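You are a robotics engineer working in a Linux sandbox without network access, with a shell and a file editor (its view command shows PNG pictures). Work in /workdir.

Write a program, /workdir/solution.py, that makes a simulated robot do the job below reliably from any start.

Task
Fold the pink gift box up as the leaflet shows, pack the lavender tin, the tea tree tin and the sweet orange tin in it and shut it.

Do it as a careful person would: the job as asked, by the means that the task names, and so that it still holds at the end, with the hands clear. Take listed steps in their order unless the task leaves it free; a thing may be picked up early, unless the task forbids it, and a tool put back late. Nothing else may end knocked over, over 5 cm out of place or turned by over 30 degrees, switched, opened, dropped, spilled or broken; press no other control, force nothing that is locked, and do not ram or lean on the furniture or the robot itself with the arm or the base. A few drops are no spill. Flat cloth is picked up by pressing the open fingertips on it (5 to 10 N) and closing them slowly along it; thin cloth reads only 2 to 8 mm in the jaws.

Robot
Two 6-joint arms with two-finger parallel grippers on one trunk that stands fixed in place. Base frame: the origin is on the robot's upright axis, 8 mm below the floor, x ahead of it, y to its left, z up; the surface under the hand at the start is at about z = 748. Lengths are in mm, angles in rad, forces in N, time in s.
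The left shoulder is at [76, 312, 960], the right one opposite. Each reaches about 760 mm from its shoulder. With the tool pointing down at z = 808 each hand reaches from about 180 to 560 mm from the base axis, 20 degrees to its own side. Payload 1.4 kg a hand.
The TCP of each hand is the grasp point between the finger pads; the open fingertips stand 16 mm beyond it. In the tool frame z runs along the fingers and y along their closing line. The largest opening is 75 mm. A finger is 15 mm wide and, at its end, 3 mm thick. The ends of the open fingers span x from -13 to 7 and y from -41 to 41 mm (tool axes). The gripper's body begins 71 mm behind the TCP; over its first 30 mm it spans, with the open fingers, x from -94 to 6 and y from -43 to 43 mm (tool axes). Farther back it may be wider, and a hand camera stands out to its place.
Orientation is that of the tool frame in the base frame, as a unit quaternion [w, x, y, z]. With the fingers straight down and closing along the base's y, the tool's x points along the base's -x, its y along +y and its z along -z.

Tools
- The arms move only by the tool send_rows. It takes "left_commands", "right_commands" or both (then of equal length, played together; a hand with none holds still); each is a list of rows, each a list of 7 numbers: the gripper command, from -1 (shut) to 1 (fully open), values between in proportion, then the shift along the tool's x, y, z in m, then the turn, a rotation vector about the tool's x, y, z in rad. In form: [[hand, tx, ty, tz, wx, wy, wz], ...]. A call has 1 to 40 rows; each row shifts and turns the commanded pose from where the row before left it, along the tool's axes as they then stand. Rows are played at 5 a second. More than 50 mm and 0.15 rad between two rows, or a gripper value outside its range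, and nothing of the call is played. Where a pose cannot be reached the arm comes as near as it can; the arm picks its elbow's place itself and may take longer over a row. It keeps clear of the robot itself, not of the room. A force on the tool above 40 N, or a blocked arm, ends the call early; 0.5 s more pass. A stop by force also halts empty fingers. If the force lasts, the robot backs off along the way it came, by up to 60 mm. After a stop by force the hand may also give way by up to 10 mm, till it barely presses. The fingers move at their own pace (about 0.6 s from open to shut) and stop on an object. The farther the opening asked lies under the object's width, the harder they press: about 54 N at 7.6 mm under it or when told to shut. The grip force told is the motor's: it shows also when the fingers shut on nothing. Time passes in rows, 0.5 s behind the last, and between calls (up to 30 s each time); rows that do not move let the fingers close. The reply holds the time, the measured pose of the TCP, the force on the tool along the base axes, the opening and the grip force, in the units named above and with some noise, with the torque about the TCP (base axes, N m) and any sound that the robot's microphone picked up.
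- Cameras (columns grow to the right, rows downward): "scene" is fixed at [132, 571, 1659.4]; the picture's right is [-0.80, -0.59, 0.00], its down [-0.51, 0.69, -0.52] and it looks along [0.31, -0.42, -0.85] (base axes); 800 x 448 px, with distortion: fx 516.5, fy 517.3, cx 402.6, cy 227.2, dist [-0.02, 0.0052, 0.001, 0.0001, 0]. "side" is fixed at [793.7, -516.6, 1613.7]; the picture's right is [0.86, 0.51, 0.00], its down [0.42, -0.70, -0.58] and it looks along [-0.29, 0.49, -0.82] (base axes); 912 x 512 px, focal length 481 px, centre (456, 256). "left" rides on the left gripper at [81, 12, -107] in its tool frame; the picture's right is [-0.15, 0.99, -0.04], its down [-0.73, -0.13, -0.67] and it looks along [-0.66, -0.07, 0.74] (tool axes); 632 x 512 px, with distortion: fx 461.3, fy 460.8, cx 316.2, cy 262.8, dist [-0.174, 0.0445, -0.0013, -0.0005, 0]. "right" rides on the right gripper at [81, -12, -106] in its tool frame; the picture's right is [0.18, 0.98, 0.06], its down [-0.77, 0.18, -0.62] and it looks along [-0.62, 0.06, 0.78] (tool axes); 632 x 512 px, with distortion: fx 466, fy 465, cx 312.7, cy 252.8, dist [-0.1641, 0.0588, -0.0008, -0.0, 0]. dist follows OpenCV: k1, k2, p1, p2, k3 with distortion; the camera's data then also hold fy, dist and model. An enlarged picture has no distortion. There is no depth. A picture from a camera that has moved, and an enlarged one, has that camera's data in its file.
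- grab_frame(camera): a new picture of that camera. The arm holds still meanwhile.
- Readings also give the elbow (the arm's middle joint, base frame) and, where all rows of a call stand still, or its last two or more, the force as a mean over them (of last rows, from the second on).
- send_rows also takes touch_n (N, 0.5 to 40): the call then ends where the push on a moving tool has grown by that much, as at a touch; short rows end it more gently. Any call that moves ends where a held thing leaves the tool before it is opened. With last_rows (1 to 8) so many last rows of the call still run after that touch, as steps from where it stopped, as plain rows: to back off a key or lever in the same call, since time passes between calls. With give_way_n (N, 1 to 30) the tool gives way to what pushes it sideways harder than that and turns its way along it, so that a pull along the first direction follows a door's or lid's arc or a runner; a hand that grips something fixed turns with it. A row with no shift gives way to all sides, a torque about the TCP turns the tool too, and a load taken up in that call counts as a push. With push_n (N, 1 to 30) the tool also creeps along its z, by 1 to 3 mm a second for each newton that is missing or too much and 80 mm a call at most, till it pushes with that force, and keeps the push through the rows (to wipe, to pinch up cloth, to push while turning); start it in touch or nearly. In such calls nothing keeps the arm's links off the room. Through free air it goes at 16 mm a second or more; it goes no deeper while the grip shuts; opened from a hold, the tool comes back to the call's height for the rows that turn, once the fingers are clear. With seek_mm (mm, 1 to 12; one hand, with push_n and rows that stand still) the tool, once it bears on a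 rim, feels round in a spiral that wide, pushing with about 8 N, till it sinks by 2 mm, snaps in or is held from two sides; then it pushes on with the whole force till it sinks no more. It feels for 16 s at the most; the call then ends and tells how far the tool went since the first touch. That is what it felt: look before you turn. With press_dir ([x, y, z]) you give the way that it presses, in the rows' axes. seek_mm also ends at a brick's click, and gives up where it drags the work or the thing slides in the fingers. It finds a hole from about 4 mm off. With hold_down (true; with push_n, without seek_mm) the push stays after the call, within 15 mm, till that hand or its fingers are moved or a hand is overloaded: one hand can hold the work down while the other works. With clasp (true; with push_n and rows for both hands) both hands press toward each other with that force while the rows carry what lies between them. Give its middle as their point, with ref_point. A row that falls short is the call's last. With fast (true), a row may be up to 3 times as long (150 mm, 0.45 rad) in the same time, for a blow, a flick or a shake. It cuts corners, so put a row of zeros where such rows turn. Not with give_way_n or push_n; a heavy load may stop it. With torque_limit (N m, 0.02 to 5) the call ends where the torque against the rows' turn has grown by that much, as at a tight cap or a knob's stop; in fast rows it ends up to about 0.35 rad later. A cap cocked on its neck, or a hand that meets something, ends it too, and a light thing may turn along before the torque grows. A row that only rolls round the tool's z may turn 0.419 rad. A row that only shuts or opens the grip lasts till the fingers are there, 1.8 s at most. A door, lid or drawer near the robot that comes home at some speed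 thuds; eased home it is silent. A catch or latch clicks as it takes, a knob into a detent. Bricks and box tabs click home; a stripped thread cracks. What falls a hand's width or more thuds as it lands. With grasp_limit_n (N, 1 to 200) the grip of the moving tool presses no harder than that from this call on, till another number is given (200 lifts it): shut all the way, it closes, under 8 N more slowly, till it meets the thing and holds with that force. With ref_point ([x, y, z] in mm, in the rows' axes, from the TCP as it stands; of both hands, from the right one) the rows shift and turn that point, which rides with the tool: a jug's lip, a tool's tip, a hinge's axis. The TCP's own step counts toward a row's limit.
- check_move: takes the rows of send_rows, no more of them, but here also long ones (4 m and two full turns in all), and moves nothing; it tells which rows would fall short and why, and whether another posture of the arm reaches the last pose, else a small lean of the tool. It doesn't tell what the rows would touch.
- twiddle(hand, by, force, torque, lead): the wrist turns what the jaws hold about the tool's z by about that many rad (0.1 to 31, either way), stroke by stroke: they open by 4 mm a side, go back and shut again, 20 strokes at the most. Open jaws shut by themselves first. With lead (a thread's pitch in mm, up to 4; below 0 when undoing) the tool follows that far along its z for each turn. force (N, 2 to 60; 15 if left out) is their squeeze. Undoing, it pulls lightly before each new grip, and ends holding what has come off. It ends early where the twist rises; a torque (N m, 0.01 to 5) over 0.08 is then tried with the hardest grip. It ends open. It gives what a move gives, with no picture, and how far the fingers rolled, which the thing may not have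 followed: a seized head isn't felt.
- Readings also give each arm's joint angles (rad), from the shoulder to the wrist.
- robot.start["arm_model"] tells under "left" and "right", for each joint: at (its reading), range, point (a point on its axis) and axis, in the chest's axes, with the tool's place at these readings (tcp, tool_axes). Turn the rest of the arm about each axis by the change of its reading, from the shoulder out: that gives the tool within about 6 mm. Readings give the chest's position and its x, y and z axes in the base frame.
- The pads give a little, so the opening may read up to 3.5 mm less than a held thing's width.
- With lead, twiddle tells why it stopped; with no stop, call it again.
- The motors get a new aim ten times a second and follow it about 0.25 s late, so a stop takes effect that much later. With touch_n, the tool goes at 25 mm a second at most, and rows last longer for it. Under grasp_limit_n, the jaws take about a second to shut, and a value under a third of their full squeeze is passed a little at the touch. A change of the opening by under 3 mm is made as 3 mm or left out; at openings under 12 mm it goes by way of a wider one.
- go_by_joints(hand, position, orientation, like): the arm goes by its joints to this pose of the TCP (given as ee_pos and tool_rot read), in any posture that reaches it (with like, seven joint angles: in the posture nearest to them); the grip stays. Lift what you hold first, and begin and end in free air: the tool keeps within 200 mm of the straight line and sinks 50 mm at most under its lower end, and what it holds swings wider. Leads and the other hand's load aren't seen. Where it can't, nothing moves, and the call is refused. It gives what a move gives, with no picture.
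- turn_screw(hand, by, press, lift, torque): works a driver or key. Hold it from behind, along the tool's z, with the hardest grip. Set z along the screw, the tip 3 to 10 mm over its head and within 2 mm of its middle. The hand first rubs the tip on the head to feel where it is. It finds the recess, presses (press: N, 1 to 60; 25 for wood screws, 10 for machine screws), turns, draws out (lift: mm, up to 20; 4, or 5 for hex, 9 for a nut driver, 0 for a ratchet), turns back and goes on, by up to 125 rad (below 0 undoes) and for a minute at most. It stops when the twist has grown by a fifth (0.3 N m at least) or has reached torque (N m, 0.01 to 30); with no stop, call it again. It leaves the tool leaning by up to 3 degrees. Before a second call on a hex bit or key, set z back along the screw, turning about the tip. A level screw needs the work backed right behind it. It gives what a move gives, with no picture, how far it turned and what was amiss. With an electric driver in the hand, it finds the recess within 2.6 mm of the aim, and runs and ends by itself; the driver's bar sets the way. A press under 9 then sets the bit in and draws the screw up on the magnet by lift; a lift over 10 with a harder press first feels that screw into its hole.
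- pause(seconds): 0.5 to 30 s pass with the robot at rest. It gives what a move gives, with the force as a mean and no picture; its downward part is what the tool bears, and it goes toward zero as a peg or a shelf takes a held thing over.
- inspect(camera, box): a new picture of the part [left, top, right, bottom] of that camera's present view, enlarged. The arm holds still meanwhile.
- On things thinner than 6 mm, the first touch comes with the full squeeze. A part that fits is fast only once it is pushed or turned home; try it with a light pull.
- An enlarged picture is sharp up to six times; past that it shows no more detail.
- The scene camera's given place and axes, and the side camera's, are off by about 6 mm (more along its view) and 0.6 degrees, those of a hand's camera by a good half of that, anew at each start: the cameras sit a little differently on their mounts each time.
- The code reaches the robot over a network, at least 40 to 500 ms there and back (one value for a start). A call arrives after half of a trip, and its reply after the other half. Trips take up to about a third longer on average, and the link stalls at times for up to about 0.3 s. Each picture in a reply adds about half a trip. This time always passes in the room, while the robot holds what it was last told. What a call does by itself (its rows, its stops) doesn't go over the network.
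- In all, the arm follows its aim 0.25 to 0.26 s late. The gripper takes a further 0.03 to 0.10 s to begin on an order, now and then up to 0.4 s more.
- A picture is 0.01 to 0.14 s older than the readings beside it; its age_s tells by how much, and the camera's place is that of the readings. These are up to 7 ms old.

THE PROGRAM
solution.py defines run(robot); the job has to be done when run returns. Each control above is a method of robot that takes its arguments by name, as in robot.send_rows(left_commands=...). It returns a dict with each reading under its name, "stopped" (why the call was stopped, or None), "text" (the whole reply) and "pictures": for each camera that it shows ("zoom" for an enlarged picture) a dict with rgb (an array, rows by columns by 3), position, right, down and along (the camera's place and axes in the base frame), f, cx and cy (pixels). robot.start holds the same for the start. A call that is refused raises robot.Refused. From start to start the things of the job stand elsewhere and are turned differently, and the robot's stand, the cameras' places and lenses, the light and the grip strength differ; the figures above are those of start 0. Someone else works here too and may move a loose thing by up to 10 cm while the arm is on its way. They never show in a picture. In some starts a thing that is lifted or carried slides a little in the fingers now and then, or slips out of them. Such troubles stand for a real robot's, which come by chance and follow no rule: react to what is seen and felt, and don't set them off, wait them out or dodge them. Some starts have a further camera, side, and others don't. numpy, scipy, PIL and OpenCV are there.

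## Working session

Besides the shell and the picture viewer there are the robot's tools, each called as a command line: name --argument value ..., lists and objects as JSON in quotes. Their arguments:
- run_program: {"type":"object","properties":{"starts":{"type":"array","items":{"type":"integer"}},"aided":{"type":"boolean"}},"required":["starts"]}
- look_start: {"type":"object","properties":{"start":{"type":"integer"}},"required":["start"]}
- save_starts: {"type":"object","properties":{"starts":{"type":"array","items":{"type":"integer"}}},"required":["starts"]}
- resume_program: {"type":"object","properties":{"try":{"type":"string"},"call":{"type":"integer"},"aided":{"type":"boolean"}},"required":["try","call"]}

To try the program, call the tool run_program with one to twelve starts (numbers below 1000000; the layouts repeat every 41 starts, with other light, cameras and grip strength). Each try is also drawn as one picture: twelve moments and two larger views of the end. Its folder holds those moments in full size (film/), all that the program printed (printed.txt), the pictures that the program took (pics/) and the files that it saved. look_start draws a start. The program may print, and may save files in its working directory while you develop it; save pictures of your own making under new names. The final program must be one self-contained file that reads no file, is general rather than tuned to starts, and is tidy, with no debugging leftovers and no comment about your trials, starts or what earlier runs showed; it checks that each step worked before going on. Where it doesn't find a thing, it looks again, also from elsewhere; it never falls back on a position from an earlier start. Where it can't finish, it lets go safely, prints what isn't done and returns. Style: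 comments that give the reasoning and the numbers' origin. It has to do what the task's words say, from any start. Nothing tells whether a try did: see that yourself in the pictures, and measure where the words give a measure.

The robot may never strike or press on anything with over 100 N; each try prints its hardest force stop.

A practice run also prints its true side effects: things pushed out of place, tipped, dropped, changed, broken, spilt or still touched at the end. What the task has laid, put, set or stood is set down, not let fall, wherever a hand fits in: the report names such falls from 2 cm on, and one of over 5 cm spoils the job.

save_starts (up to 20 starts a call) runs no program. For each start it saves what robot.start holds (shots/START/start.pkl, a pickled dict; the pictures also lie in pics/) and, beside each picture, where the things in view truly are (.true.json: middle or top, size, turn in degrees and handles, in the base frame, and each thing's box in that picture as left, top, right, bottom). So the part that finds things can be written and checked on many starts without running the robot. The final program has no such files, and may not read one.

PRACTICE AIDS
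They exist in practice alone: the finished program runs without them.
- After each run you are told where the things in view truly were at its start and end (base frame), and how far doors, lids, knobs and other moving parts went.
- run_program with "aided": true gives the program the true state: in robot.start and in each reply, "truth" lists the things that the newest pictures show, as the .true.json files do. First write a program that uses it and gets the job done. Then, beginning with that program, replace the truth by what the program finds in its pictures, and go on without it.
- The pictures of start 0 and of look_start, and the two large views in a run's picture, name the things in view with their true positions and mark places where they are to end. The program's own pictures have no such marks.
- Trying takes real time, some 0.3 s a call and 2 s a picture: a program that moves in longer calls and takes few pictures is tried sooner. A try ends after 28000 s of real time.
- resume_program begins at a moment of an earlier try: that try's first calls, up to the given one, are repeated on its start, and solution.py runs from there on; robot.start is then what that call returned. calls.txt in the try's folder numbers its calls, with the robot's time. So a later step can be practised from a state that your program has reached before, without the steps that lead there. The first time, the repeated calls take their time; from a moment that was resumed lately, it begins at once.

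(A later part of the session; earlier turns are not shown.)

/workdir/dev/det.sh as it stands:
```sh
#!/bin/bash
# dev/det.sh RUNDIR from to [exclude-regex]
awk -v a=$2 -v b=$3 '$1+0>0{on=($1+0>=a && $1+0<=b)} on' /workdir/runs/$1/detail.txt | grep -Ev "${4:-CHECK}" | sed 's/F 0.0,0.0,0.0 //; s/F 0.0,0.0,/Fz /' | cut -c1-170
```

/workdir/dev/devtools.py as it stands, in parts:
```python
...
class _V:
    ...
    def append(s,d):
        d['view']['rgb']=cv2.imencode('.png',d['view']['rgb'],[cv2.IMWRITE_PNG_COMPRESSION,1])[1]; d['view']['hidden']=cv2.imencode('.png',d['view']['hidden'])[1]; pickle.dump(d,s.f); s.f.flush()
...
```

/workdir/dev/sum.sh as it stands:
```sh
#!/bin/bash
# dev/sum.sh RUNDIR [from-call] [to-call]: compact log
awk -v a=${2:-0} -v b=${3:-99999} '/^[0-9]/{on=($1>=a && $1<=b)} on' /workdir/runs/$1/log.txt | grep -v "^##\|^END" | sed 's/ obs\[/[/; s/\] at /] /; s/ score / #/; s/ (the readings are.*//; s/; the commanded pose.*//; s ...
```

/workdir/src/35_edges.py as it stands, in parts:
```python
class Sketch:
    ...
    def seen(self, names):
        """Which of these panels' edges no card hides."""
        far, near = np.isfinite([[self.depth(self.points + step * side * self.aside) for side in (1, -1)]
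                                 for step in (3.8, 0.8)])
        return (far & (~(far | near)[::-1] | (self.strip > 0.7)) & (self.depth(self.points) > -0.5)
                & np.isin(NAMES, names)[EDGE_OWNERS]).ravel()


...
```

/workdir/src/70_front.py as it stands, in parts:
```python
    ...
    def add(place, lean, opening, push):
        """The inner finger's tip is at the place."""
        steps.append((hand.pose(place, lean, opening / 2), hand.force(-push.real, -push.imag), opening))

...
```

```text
truly, at the end (base frame, mm): pink gift box middle [390.0, -77.0, 751.0], turned 178.0 degrees; lavender tin middle [444.0, -86.0, 761.0], turned -45.0 degrees; pink gift box inside top [390.0, -79.0, 752.0], turned 178.0 degrees; tea tree tin middle [333.0, -82.0, 761.0], turned -127.0 degrees; sweet orange tin middle [390.0, -83.0, 761.0], turned -20.0 degrees; tin tray middle [370.0, 193.0, 755.0], turned -16.0 degrees; pink gift box right back ear middle [318.0, -133.0, 775.0], turned to 89.4 degrees (shut 90.0, open 0.0); pink gift box back wall middle [388.0, -140.0, 775.0], turned to 87.3 degrees (shut 90.0, open 0.0); pink gift box left back ear middle [457.0, -138.0, 775.0], turned to 89.4 degrees (shut 90.0, open 0.0); pink gift box lid middle [390.0, -84.0, 800.0], turned to 91.9 degrees (shut 90.0, open 0.0); pink gift box right lid wing middle [298.0, -77.0, 782.0], turned to 88.6 degrees (shut 90.0, open 0.0); pink gift box right side middle [293.0, -73.0, 775.0], turned to 89.5 degrees (shut 90.0, open 0.0); pink gift box left lid wing middle [482.0, -85.0, 782.0], turned to 89.4 degrees (shut 90.0, open 0.0); pink gift box left side middle [487.0, -81.0, 775.0], turned to 89.5 degrees (shut 90.0, open 0.0); purple washcloth middle [665.0, -346.0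, 777.0], its own corners [[676.0, -340.0, 760.0], [764.0, -330.0, 768.0], [774.0, -310.0, 776.0], [570.0, -265.0, 777.0]], 25% lying open; small wicker basket middle [661.0, -336.0, 784.0], turned -102.0 degrees
truly, parts that move: pink gift box right side turns from 90 (shut) to 0 (open) degrees: 0 at the start, 0 to 151.9 on the way, 89.5 at the end; pink gift box right front ear turns from 90 (shut) to 0 (open) degrees: -0 at the start, -40.6 to 147.3 on the way, 89.6 at the end; pink gift box front wall turns from 90 (shut) to 0 (open) degrees: -0 at the start, -1.9 to 90.7 on the way, 89.4 at the end; pink gift box wall top turns from 90 (shut) to 0 (open) degrees: -0 at the start, -0.2 to 97.3 on the way, 89 at the end; pink gift box inner wall turns from 90 (shut) to 0 (open) degrees: -0 at the start, -0.1 to 107.6 on the way, 90.1 at the end; pink gift box right back ear turns from 90 (shut) to 0 (open) degrees: 0 at the start, -41 to 137.4 on the way, 89.4 at the end; pink gift box back wall turns from 90 (shut) to 0 (open) degrees: -0 at the start, -1 to 90.6 on the way, 87.3 at the end; pink gift box left side turns from 90 (shut) to 0 (open) degrees: 0 at the start, 0 to 150 on the way, 89.5 at the end

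start 4: the program ran to its end; ended at 2413 s after 1343 calls; force stops 0; side effects: none; picture: runs/098_start4/film.png
truly, at the start (base frame, mm): pink gift box middle [441.0, 113.0, 746.0], turned -155.0 degrees; lavender tin middle [506.0, 437.0, 758.0], turned -20.0 degrees; pink gift box inside top [442.0, 112.0, 747.0], turned -155.0 degrees; tea tree tin middle [351.0, 356.0, 758.0], turned -77.0 degrees; sweet orange tin middle [410.0, 424.0, 758.0], turned -13.0 degrees; pink gift box right side middle [332.0, 61.0, 746.0], turned to 0.0 degrees (shut 90.0, open 0.0); pink gift box right front ear middle [295.0, 140.0, 746.0], turned to -0.0 degrees (shut 90.0, open 0.0); tin tray middle [417.0, 399.0, 750.0], turned -63.0 degrees; pink gift box right back ear middle [369.0, -15.0, 746.0], turned to 0.0 degrees (shut 90.0, open 0.0); pink gift box inner wall middle [381.0, 240.0, 746.0], turned to -0.0 degrees (shut 90.0, open 0.0); pink gift box wall top middle [392.0, 215.0, 746.0], turned to -0.0 degrees (shut 90.0, open 0.0); pink gift box right lid wing middle [415.0, -86.0, 746.0], turned to 0.0 degrees (shut 90.0, open 0.0); pink gift box front wall middle [404.0, 191.0, 746.0], turned to -0.0 degrees (shut 90.0, open 0.0); pink gift box back wall middle [478.0, 36.0, 746.0], turned to -0.0 degrees (shut 90.0, open 0.0); pink gift box left front ear middle [512.0, 244.0, 746.0], turned to -0.0 degrees (shut 90.0, open 0.0); pink gift box lid middle [513.0, -37.0, 746.0], turned to -0.0 degrees (shut 90.0, open 0.0)
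truly, at the end (base frame, mm): pink gift box middle [377.0, -24.0, 746.0], turned -178.0 degrees; lavender tin middle [435.0, -27.0, 756.0], turned 58.0 degrees; pink gift box inside top [377.0, -25.0, 747.0], turned -178.0 degrees; tea tree tin middle [320.0, -31.0, 756.0], turned 12.0 degrees; sweet orange tin middle [380.0, -28.0, 756.0], turned 27.0 degrees; tin tray middle [417.0, 399.0, 750.0], turned -63.0 degrees; pink gift box right back ear middle [310.0, -84.0, 770.0], turned to 89.4 degrees (shut 90.0, open 0.0); pink gift box back wall middle [379.0, -86.0, 770.0], turned to 87.3 degrees (shut 90.0, open 0.0); pink gift box wall top middle [375.0, 35.0, 794.0], turned to 87.0 degrees (shut 90.0, open 0.0); pink gift box left back ear middle [448.0, -79.0, 770.0], turned to 89.4 degrees (shut 90.0, open 0.0); pink gift box lid middle [377.0, -31.0, 794.0], turned to 92.5 degrees (shut 90.0, open 0.0); pink gift box front wall middle [375.0, 38.0, 770.0], turned to 89.4 degrees (shut 90.0, open 0.0); pink gift box right lid wing middle [285.0, -31.0, 777.0], turned to 90.6 degrees (shut 90.0, open 0.0); pink gift box inner wall middle [375.0, 31.0, 771.0], turned to 92.2 degrees (shut 90.0, open 0.0); pink gift box lid flap middle [375.0, 27.0, 775.0], turned to 87.1 degrees (shut 90.0, open 0.0); pink gift box right side middle [281.0, -27.0, 770.0], turned to 90.2 degrees (shut 90.0, open 0.0)
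truly, parts that move: pink gift box right side turns from 90 (shut) to 0 (open) degrees: 0 at the start, 0 to 154.6 on the way, 90.2 at the end; pink gift box right front ear turns from 90 (shut) to 0 (open) degrees: -0 at the start, -52 to 137.1 on the way, 89.6 at the end; pink gift box right back ear turns from 90 (shut) to 0 (open) degrees: 0 at the start, -52.4 to 147 on the way, 89.4 at the end; pink gift box inner wall turns from 90 (shut) to 0 (open) degrees: -0 at the start, -0 to 109.6 on the way, 92.2 at the end; pink gift box wall top turns from 90 (shut) to 0 (open) degrees: -0 at the start, -0.1 to 98.2 on the way, 87 at the end; pink gift box right lid wing turns from 90 (shut) to 0 (open) degrees: 0 at the start, 0 to 155.9 on the way, 90.6 at the end; pink gift box front wall turns from 90 (shut) to 0 (open) degrees: -0 at the start, -3 to 90.6 on the way, 89.4 at the end; pink gift box back wall turns from 90 (shut) to 0 (open) degrees: -0 at the start, -4.2 to 90.6 on the way, 87.3 at the end

start 9: the program ran to its end; ended at 2866 s after 2346 calls; force stops 0; side effects: none; picture: runs/098_start9/film.png
truly, at the start (base frame, mm): pink gift box middle [321.0, -173.0, 736.0], turned 148.0 degrees; lavender tin middle [477.0, 78.0, 748.0], turned 115.0 degrees; pink gift box inside top [320.0, -175.0, 737.0], turned 148.0 degrees; tea tree tin middle [333.0, 97.0, 748.0], turned 82.0 degrees; sweet orange tin middle [414.0, 80.0, 748.0], turned 57.0 degrees; pink gift box front wall middle [366.0, -101.0, 736.0], turned to -0.0 degrees (shut 90.0, open 0.0); pink gift box left side middle [423.0, -237.0, 736.0], turned to 0.0 degrees (shut 90.0, open 0.0); pink gift box wall top middle [381.0, -77.0, 736.0], turned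 to -0.0 degrees (shut 90.0, open 0.0); pink gift box back wall middle [275.0, -246.0, 736.0], turned to -0.0 degrees (shut 90.0, open 0.0); pink gift box left front ear middle [469.0, -163.0, 736.0], turned to -0.0 degrees (shut 90.0, open 0.0); pink gift box inner wall middle [395.0, -55.0, 736.0], turned to -0.0 degrees (shut 90.0, open 0.0); pink gift box left back ear middle [378.0, -309.0, 736.0], turned to 0.0 degrees (shut 90.0, open 0.0); tin tray middle [401.0, 87.0, 740.0], turned -102.0 degrees; pink gift box right side middle [218.0, -110.0, 736.0], turned to 0.0 degrees (shut 90.0, open 0.0); pink gift box right front ear middle [265.0, -36.0, 736.0], turned to -0.0 degrees (shut 90.0, open 0.0); pink gift box right back ear middle [173.0, -182.0, 736.0], turned to 0.0 degrees (shut 90.0, open 0.0)
truly, at the end (base frame, mm): pink gift box middle [400.0, -112.0, 736.0], turned 159.0 degrees; lavender tin middle [477.0, 78.0, 748.0], turned 115.0 degrees; pink gift box inside top [399.0, -113.0, 737.0], turned 159.0 degrees; tea tree tin middle [333.0, 97.0, 748.0], turned 82.0 degrees; sweet orange tin middle [414.0, 80.0, 748.0], turned 57.0 degrees; pink gift box lid flap middle [314.0, -338.0, 736.0], turned to -0.0 degrees (shut 90.0, open 0.0); pink gift box lid middle [341.0, -267.0, 736.0], turned to 0.0 degrees (shut 90.0, open 0.0); pink gift box left lid wing middle [443.0, -308.0, 736.0], turned to 0.1 degrees (shut 90.0, open 0.0); pink gift box right lid wing middle [238.0, -231.0, 736.0], turned to 0.2 degrees (shut 90.0, open 0.0); pink gift box back wall middle [369.0, -192.0, 736.0], turned to 0.0 degrees (shut 90.0, open 0.0); pink gift box left back ear middle [480.0, -206.0, 770.0], turned to 86.4 degrees (shut 90.0, open 0.0); pink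 gift box right back ear middle [278.0, -130.0, 770.0], turned to 86.1 degrees (shut 90.0, open 0.0); pink gift box inner wall middle [412.0, -78.0, 803.0], turned to 23.1 degrees (shut 90.0, open 0.0); purple washcloth middle [615.0, -403.0, 762.0], its own corners [[626.0, -397.0, 745.0], [715.0, -392.0, 753.0], [725.0, -373.0, 761.0], [524.0, -316.0, 762.0]], 26% lying open; small wicker basket middle [612.0, -393.0, 769.0], turned -105.0 degrees; pink gift box left side middle [511.0, -153.0, 746.0], turned to 23.2 degrees (shut 90.0, open 0.0)
truly, parts that move: pink gift box front wall turns from 90 (shut) to 0 (open) degrees: -0 at the start, -2.6 to 141.7 on the way, 93.2 at the end; pink gift box left side turns from 90 (shut) to 0 (open) degrees: 0 at the start, 0 to 153.7 on the way, 23.2 at the end; pink gift box wall top turns from 90 (shut) to 0 (open) degrees: -0 at the start, -0.1 to 57.4 on the way, 29.3 at the end; pink gift box back wall turns from 90 (shut) to 0 (open) degrees: -0 at the start, -0.5 to 0.7 on the way, 0 at the end; pink gift box left front ear turns from 90 (shut) to 0 (open) degrees: -0 at the start, -47.6 to 164 on the way, 34.8 at the end; pink gift box inner wall turns from 90 (shut) to 0 (open) degrees: -0 at the start, -0 to 44.7 on the way, 23.1 at the end; pink gift box left back ear turns from 90 (shut) to 0 (open) degrees: 0 at the start, -48 to 137.8 on the way, 86.4 at the end; pink gift box right side turns from 90 (shut) to 0 (open) degrees: 0 at the start, 0 to 157.1 on the way, 23.3 at the end
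Backing off: the left hand has met something
Backing off: the front's tabs do not click home
Backing off: the box is not as it was
Backing off: the box is not as it was
Backing off: the front's tabs do not click home
Backing off: the box is not as it was
Backing off: the box is not as it was
Backing off: the box is not as it was
Backing off: the box is not as it was
Backing off: the box is not as it was
Backing off: the front's tabs do not click home

start 19: the program ran to its end; ended at 2429 s after 1378 calls; force stops 0; side effects: none; picture: runs/098_start19/film.png
truly, at the start (base frame, mm): pink gift box middle [456.0, -67.0, 736.0], turned -179.0 degrees; lavender tin middle [450.0, 378.0, 748.0], turned 107.0 degrees; pink gift box inside top [456.0, -68.0, 737.0], turned -179.0 degrees; tea tree tin middle [557.0, 224.0, 748.0], turned -82.0 degrees; sweet orange tin middle [504.0, 287.0, 748.0], turned 23.0 degrees; pink gift box right front ear middle [334.0, 20.0, 736.0], turned to -0.0 degrees (shut 90.0, open 0.0); pink gift box right side middle [335.0, -68.0, 736.0], turned to 0.0 degrees (shut 90.0, open 0.0); pink gift box right back ear middle [336.0, -153.0, 736.0], turned to 0.0 degrees (shut 90.0, open 0.0); pink gift box front wall middle [455.0, 19.0, 736.0], turned to -0.0 degrees (shut 90.0, open 0.0); pink gift box wall top middle [455.0, 47.0, 736.0], turned to -0.0 degrees (shut 90.0, open 0.0); pink gift box inner wall middle [454.0, 73.0, 736.0], turned to -0.0 degrees (shut 90.0, open 0.0); tin tray middle [509.0, 306.0, 740.0], turned 30.0 degrees; pink gift box back wall middle [456.0, -152.0, 736.0], turned to -0.0 degrees (shut 90.0, open 0.0); pink gift box right lid wing middle [348.0, -237.0, 736.0],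 turned to 0.0 degrees (shut 90.0, open 0.0); pink gift box lid middle [457.0, -233.0, 736.0], turned to -0.0 degrees (shut 90.0, open 0.0); pink gift box left front ear middle [575.0, 22.0, 736.0], turned to -0.0 degrees (shut 90.0, open 0.0)
truly, at the end (base frame, mm): pink gift box middle [360.0, -72.0, 736.0], turned 178.0 degrees; lavender tin middle [415.0, -80.0, 746.0], turned 124.0 degrees; pink gift box inside top [360.0, -74.0, 737.0], turned 178.0 degrees; tea tree tin middle [301.0, -75.0, 746.0], turned 5.0 degrees; sweet orange tin middle [358.0, -77.0, 746.0], turned 123.0 degrees; tin tray middle [509.0, 306.0, 740.0], turned 30.0 degrees; pink gift box back wall middle [357.0, -135.0, 760.0], turned to 87.3 degrees (shut 90.0, open 0.0); pink gift box right back ear middle [288.0, -127.0, 760.0], turned to 89.4 degrees (shut 90.0, open 0.0); pink gift box left back ear middle [427.0, -133.0, 760.0], turned to 89.4 degrees (shut 90.0, open 0.0); pink gift box lid middle [359.0, -79.0, 784.0], turned to 92.6 degrees (shut 90.0, open 0.0); pink gift box right lid wing middle [267.0, -72.0, 766.0], turned to 87.8 degrees (shut 90.0, open 0.0); pink gift box right side middle [263.0, -68.0, 760.0], turned to 89.8 degrees (shut 90.0, open 0.0); pink gift box left lid wing middle [452.0, -80.0, 766.0], turned to 87.8 degrees (shut 90.0, open 0.0); pink gift box left side middle [456.0, -76.0, 760.0], turned to 89.7 degrees (shut 90.0, open 0.0); pink gift box wall top middle [362.0, -13.0, 784.0], turned to 89.0 degrees (shut 90.0, open 0.0); pink gift box lid flap middle [362.0, -22.0, 764.0], turned to 87.0 degrees (shut 90.0, open 0.0)
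truly, parts that move: pink gift box right front ear turns from 90 (shut) to 0 (open) degrees: -0 at the start, -32.5 to 138.7 on the way, 89.6 at the end; pink gift box right side turns from 90 (shut) to 0 (open) degrees: 0 at the start, 0 to 149.7 on the way, 89.8 at the end; pink gift box right back ear turns from 90 (shut) to 0 (open) degrees: 0 at the start, -32.9 to 137.8 on the way, 89.4 at the end; pink gift box front wall turns from 90 (shut) to 0 (open) degrees: -0 at the start, -2 to 90.6 on the way, 89.4 at the end; pink gift box wall top turns from 90 (shut) to 0 (open) degrees: -0 at the start, -0.1 to 98.9 on the way, 89 at the end; pink gift box inner wall turns from 90 (shut) to 0 (open) degrees: -0 at the start, -0 to 111.1 on the way, 90.2 at the end; pink gift box back wall turns from 90 (shut) to 0 (open) degrees: -0 at the start, -0.3 to 90.6 on the way, 87.3 at the end; pink gift box right lid wing turns from 90 (shut) to 0 (open) degrees: 0 at the start, 0 to 150.3 on the way, 87.8 at the end

start 42: the program ran to its end; ended at 2584 s after 1425 calls; force stops 0; side effects: none; picture: runs/098_start42/film.png
truly, at the start (base frame, mm): pink gift box middle [349.0, -150.0, 733.0], turned 174.0 degrees; lavender tin middle [360.0, 246.0, 745.0], turned 104.0 degrees; pink gift box inside top [349.0, -152.0, 734.0], turned 174.0 degrees; tea tree tin middle [504.0, 167.0, 745.0], turned -113.0 degrees; sweet orange tin middle [426.0, 185.0, 745.0], turned 41.0 degrees; tin tray middle [441.0, 192.0, 737.0], turned -123.0 degrees; pink gift box right front ear middle [238.0, -51.0, 733.0], turned to -0.0 degrees (shut 90.0, open 0.0); pink gift box right side middle [229.0, -138.0, 733.0], turned to 0.0 degrees (shut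 90.0, open 0.0); pink gift box front wall middle [358.0, -65.0, 733.0], turned to -0.0 degrees (shut 90.0, open 0.0); pink gift box wall top middle [360.0, -38.0, 733.0], turned to -0.0 degrees (shut 90.0, open 0.0); pink gift box inner wall middle [363.0, -11.0, 733.0], turned to -0.0 degrees (shut 90.0, open 0.0); pink gift box right back ear middle [220.0, -223.0, 733.0], turned to 0.0 degrees (shut 90.0, open 0.0); pink gift box back wall middle [340.0, -236.0, 733.0], turned to -0.0 degrees (shut 90.0, open 0.0); pink gift box left front ear middle [478.0, -76.0, 733.0], turned to -0.0 degrees (shut 90.0, open 0.0); pink gift box left side middle [469.0, -163.0, 733.0], turned to 0.0 degrees (shut 90.0, open 0.0); pink gift box right lid wing middle [222.0, -307.0, 733.0], turned to 0.0 degrees (shut 90.0, open 0.0)
truly, at the end (base frame, mm): pink gift box middle [376.0, -125.0, 733.0], turned 170.0 degrees; lavender tin middle [433.0, -141.0, 743.0], turned 180.0 degrees; pink gift box inside top [376.0, -127.0, 734.0], turned 170.0 degrees; tea tree tin middle [319.0, -121.0, 743.0], turned -145.0 degrees; sweet orange tin middle [377.0, -131.0, 743.0], turned 151.0 degrees; pink gift box back wall middle [366.0, -187.0, 757.0], turned to 87.4 degrees (shut 90.0, open 0.0); pink gift box right back ear middle [298.0, -171.0, 757.0], turned to 89.4 degrees (shut 90.0, open 0.0); pink gift box left back ear middle [435.0, -194.0, 757.0], turned to 89.4 degrees (shut 90.0, open 0.0); pink gift box lid middle [375.0, -132.0, 781.0], turned to 92.7 degrees (shut 90.0, open 0.0); pink gift box right lid wing middle [285.0, -114.0, 763.0], turned to 89.2 degrees (shut 90.0, open 0.0); tin tray middle [441.0, 192.0, 737.0], turned -123.0 degrees; pink gift box right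 side middle [281.0, -109.0, 757.0], turned to 90.0 degrees (shut 90.0, open 0.0); pink gift box left lid wing middle [466.0, -145.0, 763.0], turned to 92.4 degrees (shut 90.0, open 0.0); pink gift box left side middle [472.0, -141.0, 757.0], turned to 89.6 degrees (shut 90.0, open 0.0); pink gift box wall top middle [386.0, -67.0, 781.0], turned to 87.5 degrees (shut 90.0, open 0.0); pink gift box lid flap middle [385.0, -76.0, 761.0], turned to 86.9 degrees (shut 90.0, open 0.0)
truly, parts that move: pink gift box right front ear turns from 90 (shut) to 0 (open) degrees: -0 at the start, -41.1 to 147.7 on the way, 89.6 at the end; pink gift box right side turns from 90 (shut) to 0 (open) degrees: 0 at the start, 0 to 149.9 on the way, 90 at the end; pink gift box front wall turns from 90 (shut) to 0 (open) degrees: -0 at the start, -1.5 to 91 on the way, 89.4 at the end; pink gift box wall top turns from 90 (shut) to 0 (open) degrees: -0 at the start, -0.1 to 99 on the way, 87.5 at the end; pink gift box inner wall turns from 90 (shut) to 0 (open) degrees: -0 at the start, -0 to 109.5 on the way, 91.7 at the end; pink gift box right back ear turns from 90 (shut) to 0 (open) degrees: 0 at the start, -41.5 to 157.3 on the way, 89.4 at the end; pink gift box back wall turns from 90 (shut) to 0 (open) degrees: -0 at the start, -1.3 to 90.5 on the way, 87.4 at the end; pink gift box left front ear turns from 90 (shut) to 0 (open) degrees: -0 at the start, -29.3 to 146.8 on the way, 89.6 at the end
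Backing off: right hand would fall short: row 32, 33 (row 32: the arm would meet the robot's body; short by 3.0 mm and 0.035 rad; no clear posture reaches the last pose from here; it does with the tool turned by [0.175, -0.017, 0.192] rad about the base axes)
Backing off: right hand would fall short: row 1 (row 1: the arm would meet the robot's body; short by 3.0 mm and 0.035 rad; no clear posture reaches the last pose from here; it does with the tool turned by [0.192, 0.035, 0.175] rad about the base axes)
```

```bash
cd /workdir; for r in 9 17; do echo "== $r"; n=$(grep -m1 ROLL_FRONT runs/098_start$r/log.txt | cut -d' ' -f1); dev/sum.sh 098_start$r $((n-110)) $((n+130)) | cut -c1-170; dev/det.sh 098_start$r $((n+15)) $((n+45)) | sed 's/box=[^ ]* [^ ]* [^ ]*//' | cut -c1-130; done
```

```text
== 9

676 CARRY 345,-165,178 #24 [4] 345,-165,178
695 RAISE_PANEL inner 50 0 #15 [11] 345,-163,178 top=-1/6^18 inner=27/21^42
727 CARRY 385,-255,150 #20 [4] 386,-256,150
746 ROLL_FRONT #11 [11] 386,-257,150 front=80^133 top=0/29^57 inner=53/23^42 s+=89/47 s-=84/48 fe+=87/96^164 fe-=98^164
858 PRESS_FRONT #22 [20] 367,-310,157 front=60/62 top=50/29 inner=1/22 s+=47 s-=49 fe+=95 fe-=95
762 glance l -0.4,-0.6,0.0
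764 sink l 27,-165,2.5 err 0.5,-0.9,-0.6 |2| 
766 follow l 25,-158,5.1 err -0.8,-3.9,1.9 F 0.0,6.0,0.0 |11| inner=24
768 follow l 25,-132,40 err -1.3,6.3,3.6 F -0.0,3.8,0.4 |4| front=11 top=17 inner=42
770 follow l 25,-118,56 err -1.1,-7.1,-5.1 F -0.0,2.8,0.4 |6| front=25 inner=41
772 follow l 25,-76,78 err -0.9,1.6,3.2 F -0.0,2.7,-0.5 |8| front=65 top=15 inner=36
774 follow l 25,-43,76 err -1.0,-1.0,1.0 F 0.0,2.3,-1.4 |8| front=91 top=14 inner=34 fe+=91 fe-=90
776 follow l 25,-43,76 err -1.0,-1.0,1.1 F 0.0,2.3,-1.4 |6| 
778 follow l 25,-95,73 err -1.5,-1.8,-3.1 |2| front=57 top=8 inner=24 fe+=87 fe-=88
780 follow l 25,-123,35 err -1.0,1.7,1.8 |2| open 21.1 0.0 front=47 top=7 inner=23
782 follow l 26,-119,39 err 0.4,-2.5,-3.7 |2| open 21.1 0.0 
784 follow l 26,-96,52 err 0.1,-0.7,-2.4 F 0.0,1.6,0.0 |3| open 20.8 0.0 front=68
786 follow l 27,-70,59 err 1.1,1.7,0.8 F -0.0,3.3,-1.3 |6| open 20.8 0.0 front=90 top=10 inner=24 fe+=90 fe-=90
788 follow l 27,-67,59 err 0.9,-2.8,2.7 F 0.0,5.0,-6.5 |10| open 20.8 0.0 front=91 top=16 inner=31 fe+=94 fe-=96
790 follow l 26,-61,58 err -0.0,-0.8,4.4 F -0.0,6.8,-12 |14| open 21.1 0.0 front=93 top=27 inner=37 s+=84 s-=83 fe+=126 fe-=121
== 17

609 FOLD_EAR be- #18 [13] 338,-343,150 be-=88
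661 RAISE_PANEL inner 50 0 #17 [11] 337,-346,150 top=-1/6^15 inner=30/24^47
695 CARRY 415,-270,142 #19 [4] 417,-272,142
714 ROLL_FRONT #-1 [9] 416,-273,143 front=79/81^137 inner=18/5^43 s+=81/38 s-=84/37 fe+=91/94^158 fe-=90/93^157
822 ROLL_FRONT #4 [11] 418,-272,143 front=70/81^133 top=50/6 inner=-20/5 s-=48/38 fe+=96/94^152
730 sink l 64,-167,7.4 err 2.7,-1.0,0.4 |3| 
732 follow l 64,-155,5.2 err 3.3,1.1,-1.8 F -0.0,6.0,0.0 |10| inner=26
734 follow l 65,-132,37 err 3.5,6.7,-2.9 F -0.0,3.7,0.4 |3| front=10 top=14 inner=43
736 follow l 65,-116,55 err 3.4,-5.2,-8.8 F 0.0,2.7,0.4 |4| front=27 top=15 inner=42
738 follow l 64,-77,75 err 3.3,0.5,-2.7 F 0.0,2.6,-0.5 |3| front=63 top=14 inner=41 s-=86 fe-=86
740 follow l 65,-44,75 err 3.6,-2.4,-2.9 F 0.0,2.3,-1.4 |6| front=91 top=12 inner=36 fe+=91 fe-=90
742 follow l 65,-44,75 err 3.6,-2.4,-2.8 F 0.0,2.3,-1.4 |6| front=90
744 follow l 61,-91,76 err 0.2,0.8,-0.4 |8| front=58 top=7 inner=27 fe+=88 fe-=85
746 follow l 62,-122,32 err 0.7,2.2,-1.7 |1| open 21.0 0.0 front=49 top=6 inner=25 fe-=84
748 follow l 64,-117,35 err 2.6,-1.7,-7.4 |4| open 21.0 0.1 
750 follow l 63,-93,52 err 1.9,2.3,-2.9 F -0.0,1.6,-0.0 |4| open 20.9 0.1 front=72 s-=85 fe-=87
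752 follow l 64,-74,54 err 2.9,-2.0,-4.1 F -0.0,3.2,-1.4 |3| open 20.8 0.0 front=90 top=7 fe+=91 fe-=90
754 follow l 63,-71,54 err 2.3,-7.9,-2.7 F -0.0,5.0,-6.5 |9| open 20.8 0.1 front=91 top=8 fe+=96 fe-=97
756 follow l 63,-69,55 err 1.5,-8.9,1.5 F -0.0,6.8,-12 |17| open 20.9 0.0 front=92 fe+=107 fe-=108
758 follow l 63,-55,53 err 2.1,4.3,0.2 F -0.0,8.4,-18 |21| open 21.1 1.0 front=107 top=12 s+=68 s-=68 fe+=154 fe-=153
```

```bash
cd /workdir && cat > dev/rolls.py <<'E'
import re,sys,glob
for d in sorted(sum((glob.glob(f'/workdir/runs/{a}*') for a in sys.argv[1:]),[])):
    st={}; out=[]; mx={}; on=False
    for l in open(d+'/detail.txt'):
        if 'obs[' in l:
            if on and out[-1].count('|'): out[-1]+=f" => {st.get('front')},{st.get('top')},{st.get('inner')}"; on=False
            continue
        for k,v in re.findall(r' (s\+|s-|fe\+|fe-|be\+|be-|top|inner|front)=(-?\d+)',l): st[k]=int(v)
        if 'FOLD_EAR' in l and not mx: mx=dict(st)
        if 'ROLL_FRONT' in l: on=True; seen=set(); out.append(f"{l.split()[0]} s {mx.get('s+')},{mx.get('s-')}>{st.get('s+')},{st.get('s-')} i{st.get('inner')}")
        m=re.match(r'\d+ follow . \S+?,(\S+) err \S+ F \S+?,(\S+?),(\S+)',l)
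        if on and m and m[3] in('-6.5','-12','-18','-13') and m[3] not in seen:
            seen.add(m[3]); out[-1]+=f" |{m[3][1:]}: {m[1]} t{st.get('top')} i{st.get('inner')} e{st.get('fe+')},{st.get('fe-')}"
    print(d[-7:].lstrip('_star'),*out[:3],sep='\n ' if len(out)>1 else ' ')
E
python3 dev/rolls.py 098
```

```text
10 627 s 94,89>88,86 i20 |6.5: -61,60 t16 i36 e91,91 |12: -55,53 t44 i41 e98,95 |18: -53,50 t59 i41 e100,96 |13: -54,31 t98 i47 e91,92 => 90,80,99
17
 714 s 94,90>84,87 i24 |6.5: -71,54 t8 i25 e96,97 |12: -69,55 t8 i25 e107,108 |18: -55,53 t12 i25 e154,153 |13: -47,46 t8 i24 e158,157 => 81,6,5
 822 s 94,90>38,37 i5 |18: -39,40 t6 i-5 e144,144 |12: -61,19 t4 i0 e139,139 => 81,6,5
19 646 s 87,88>87,87 i1 |6.5: -59,60 t37 i7 e90,91 |12: -53,55 t54 i11 e91,93 |18: -51,51 t71 i11 e91,94 |13: -52,40 t99 i16 e90,92 => 90,78,101
2 632 s 92,90>87,86 i18 |6.5: -65,59 t19 i27 e93,92 |12: -59,56 t45 i32 e115,100 |18: -58,55 t52 i32 e117,100 |13: -55,53 t58 i34 e110,100 => 90,75,104
3 603 s 89,88>86,87 i23 |6.5: -64,60 t12 i36 e90,90 |12: -59,56 t26 i44 e95,95 |18: -53,38 t89 i50 e91,91 |13: -56,25 t97 i58 e90,90 => 90,81,98
4 581 s 89,94>87,87 i20 |6.5: -60,60 t14 i32 e90,90 |12: -53,54 t33 i42 e90,90 |18: -52,51 t43 i42 e91,91 |13: -51,48 t51 i42 e92,91 => 90,81,98
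41 659 s 89,84>87,86 i1 |6.5: -58,63 t32 i7 e90,93 |12: -53,57 t49 i12 e91,96 |18: -51,56 t55 i12 e97,97 |13: -50,55 t57 i10 e99,97 => 90,80,99
42 687 s 89,87>86,87 i1 |6.5: -62,60 t32 i7 e92,92 |12: -54,53 t60 i10 e99,98 |18: -53,51 t67 i12 e100,99 |13: -54,40 t99 i15 e94,94 => 90,80,99
48 592 s 92,87>87,86 i22 |6.5: -64,59 t17 i34 e90,91 |12: -57,55 t42 i39 e103,101 |18: -54,52 t60 i38 e104,101 |13: -53,30 t98 i53 e92,92 => 90,78,101
53
 543 s 88,92>87,87 i10 |6.5: -61,62 t17 i20 e90,91 |12: -54,56 t35 i28 e91,92 |18: -51,54 t44 i28 e93,92 |13: -50,53 t48 i24 e92,93 => 52,45,13
 653 s 88,92>89,88 i13 |13: -84,10 t39 i13 e87,85 => 52,18,7
 733 s 88,92>89,88 i7 |18: -54,34 t98 i43 e90,90 |12: -57,33 t97 i45 e90,90 => 90,80,99
6 578 s 90,86>87,88 i11 |6.5: -59,61 t23 i23 e90,92 |12: -52,54 t43 i28 e103,95 |18: -51,55 t43 i28 e105,96 |13: -50,54 t46 i24 e102,96 => 90,81,98
9
 746 s 90,88>85,86 i21 |6.5: -67,59 t16 i31 e94,96 |12: -61,58 t27 i37 e126,121 |18: -47,52 t39 i36 e154,154 |13: -43,46 t45 i32 e157,157 => 79,29,23
 938 s 90,88>48,48 i21 |18: -32,41 t34 i24 e148,148 |12: -36,40 t39 i23 e149,149 => 78,29,22
 1030 s 90,88>46,46 i22 |18: -33,39 t37 i25 e150,150 |12: -38,40 t41 i24 e149,149 => 79,29,23
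```

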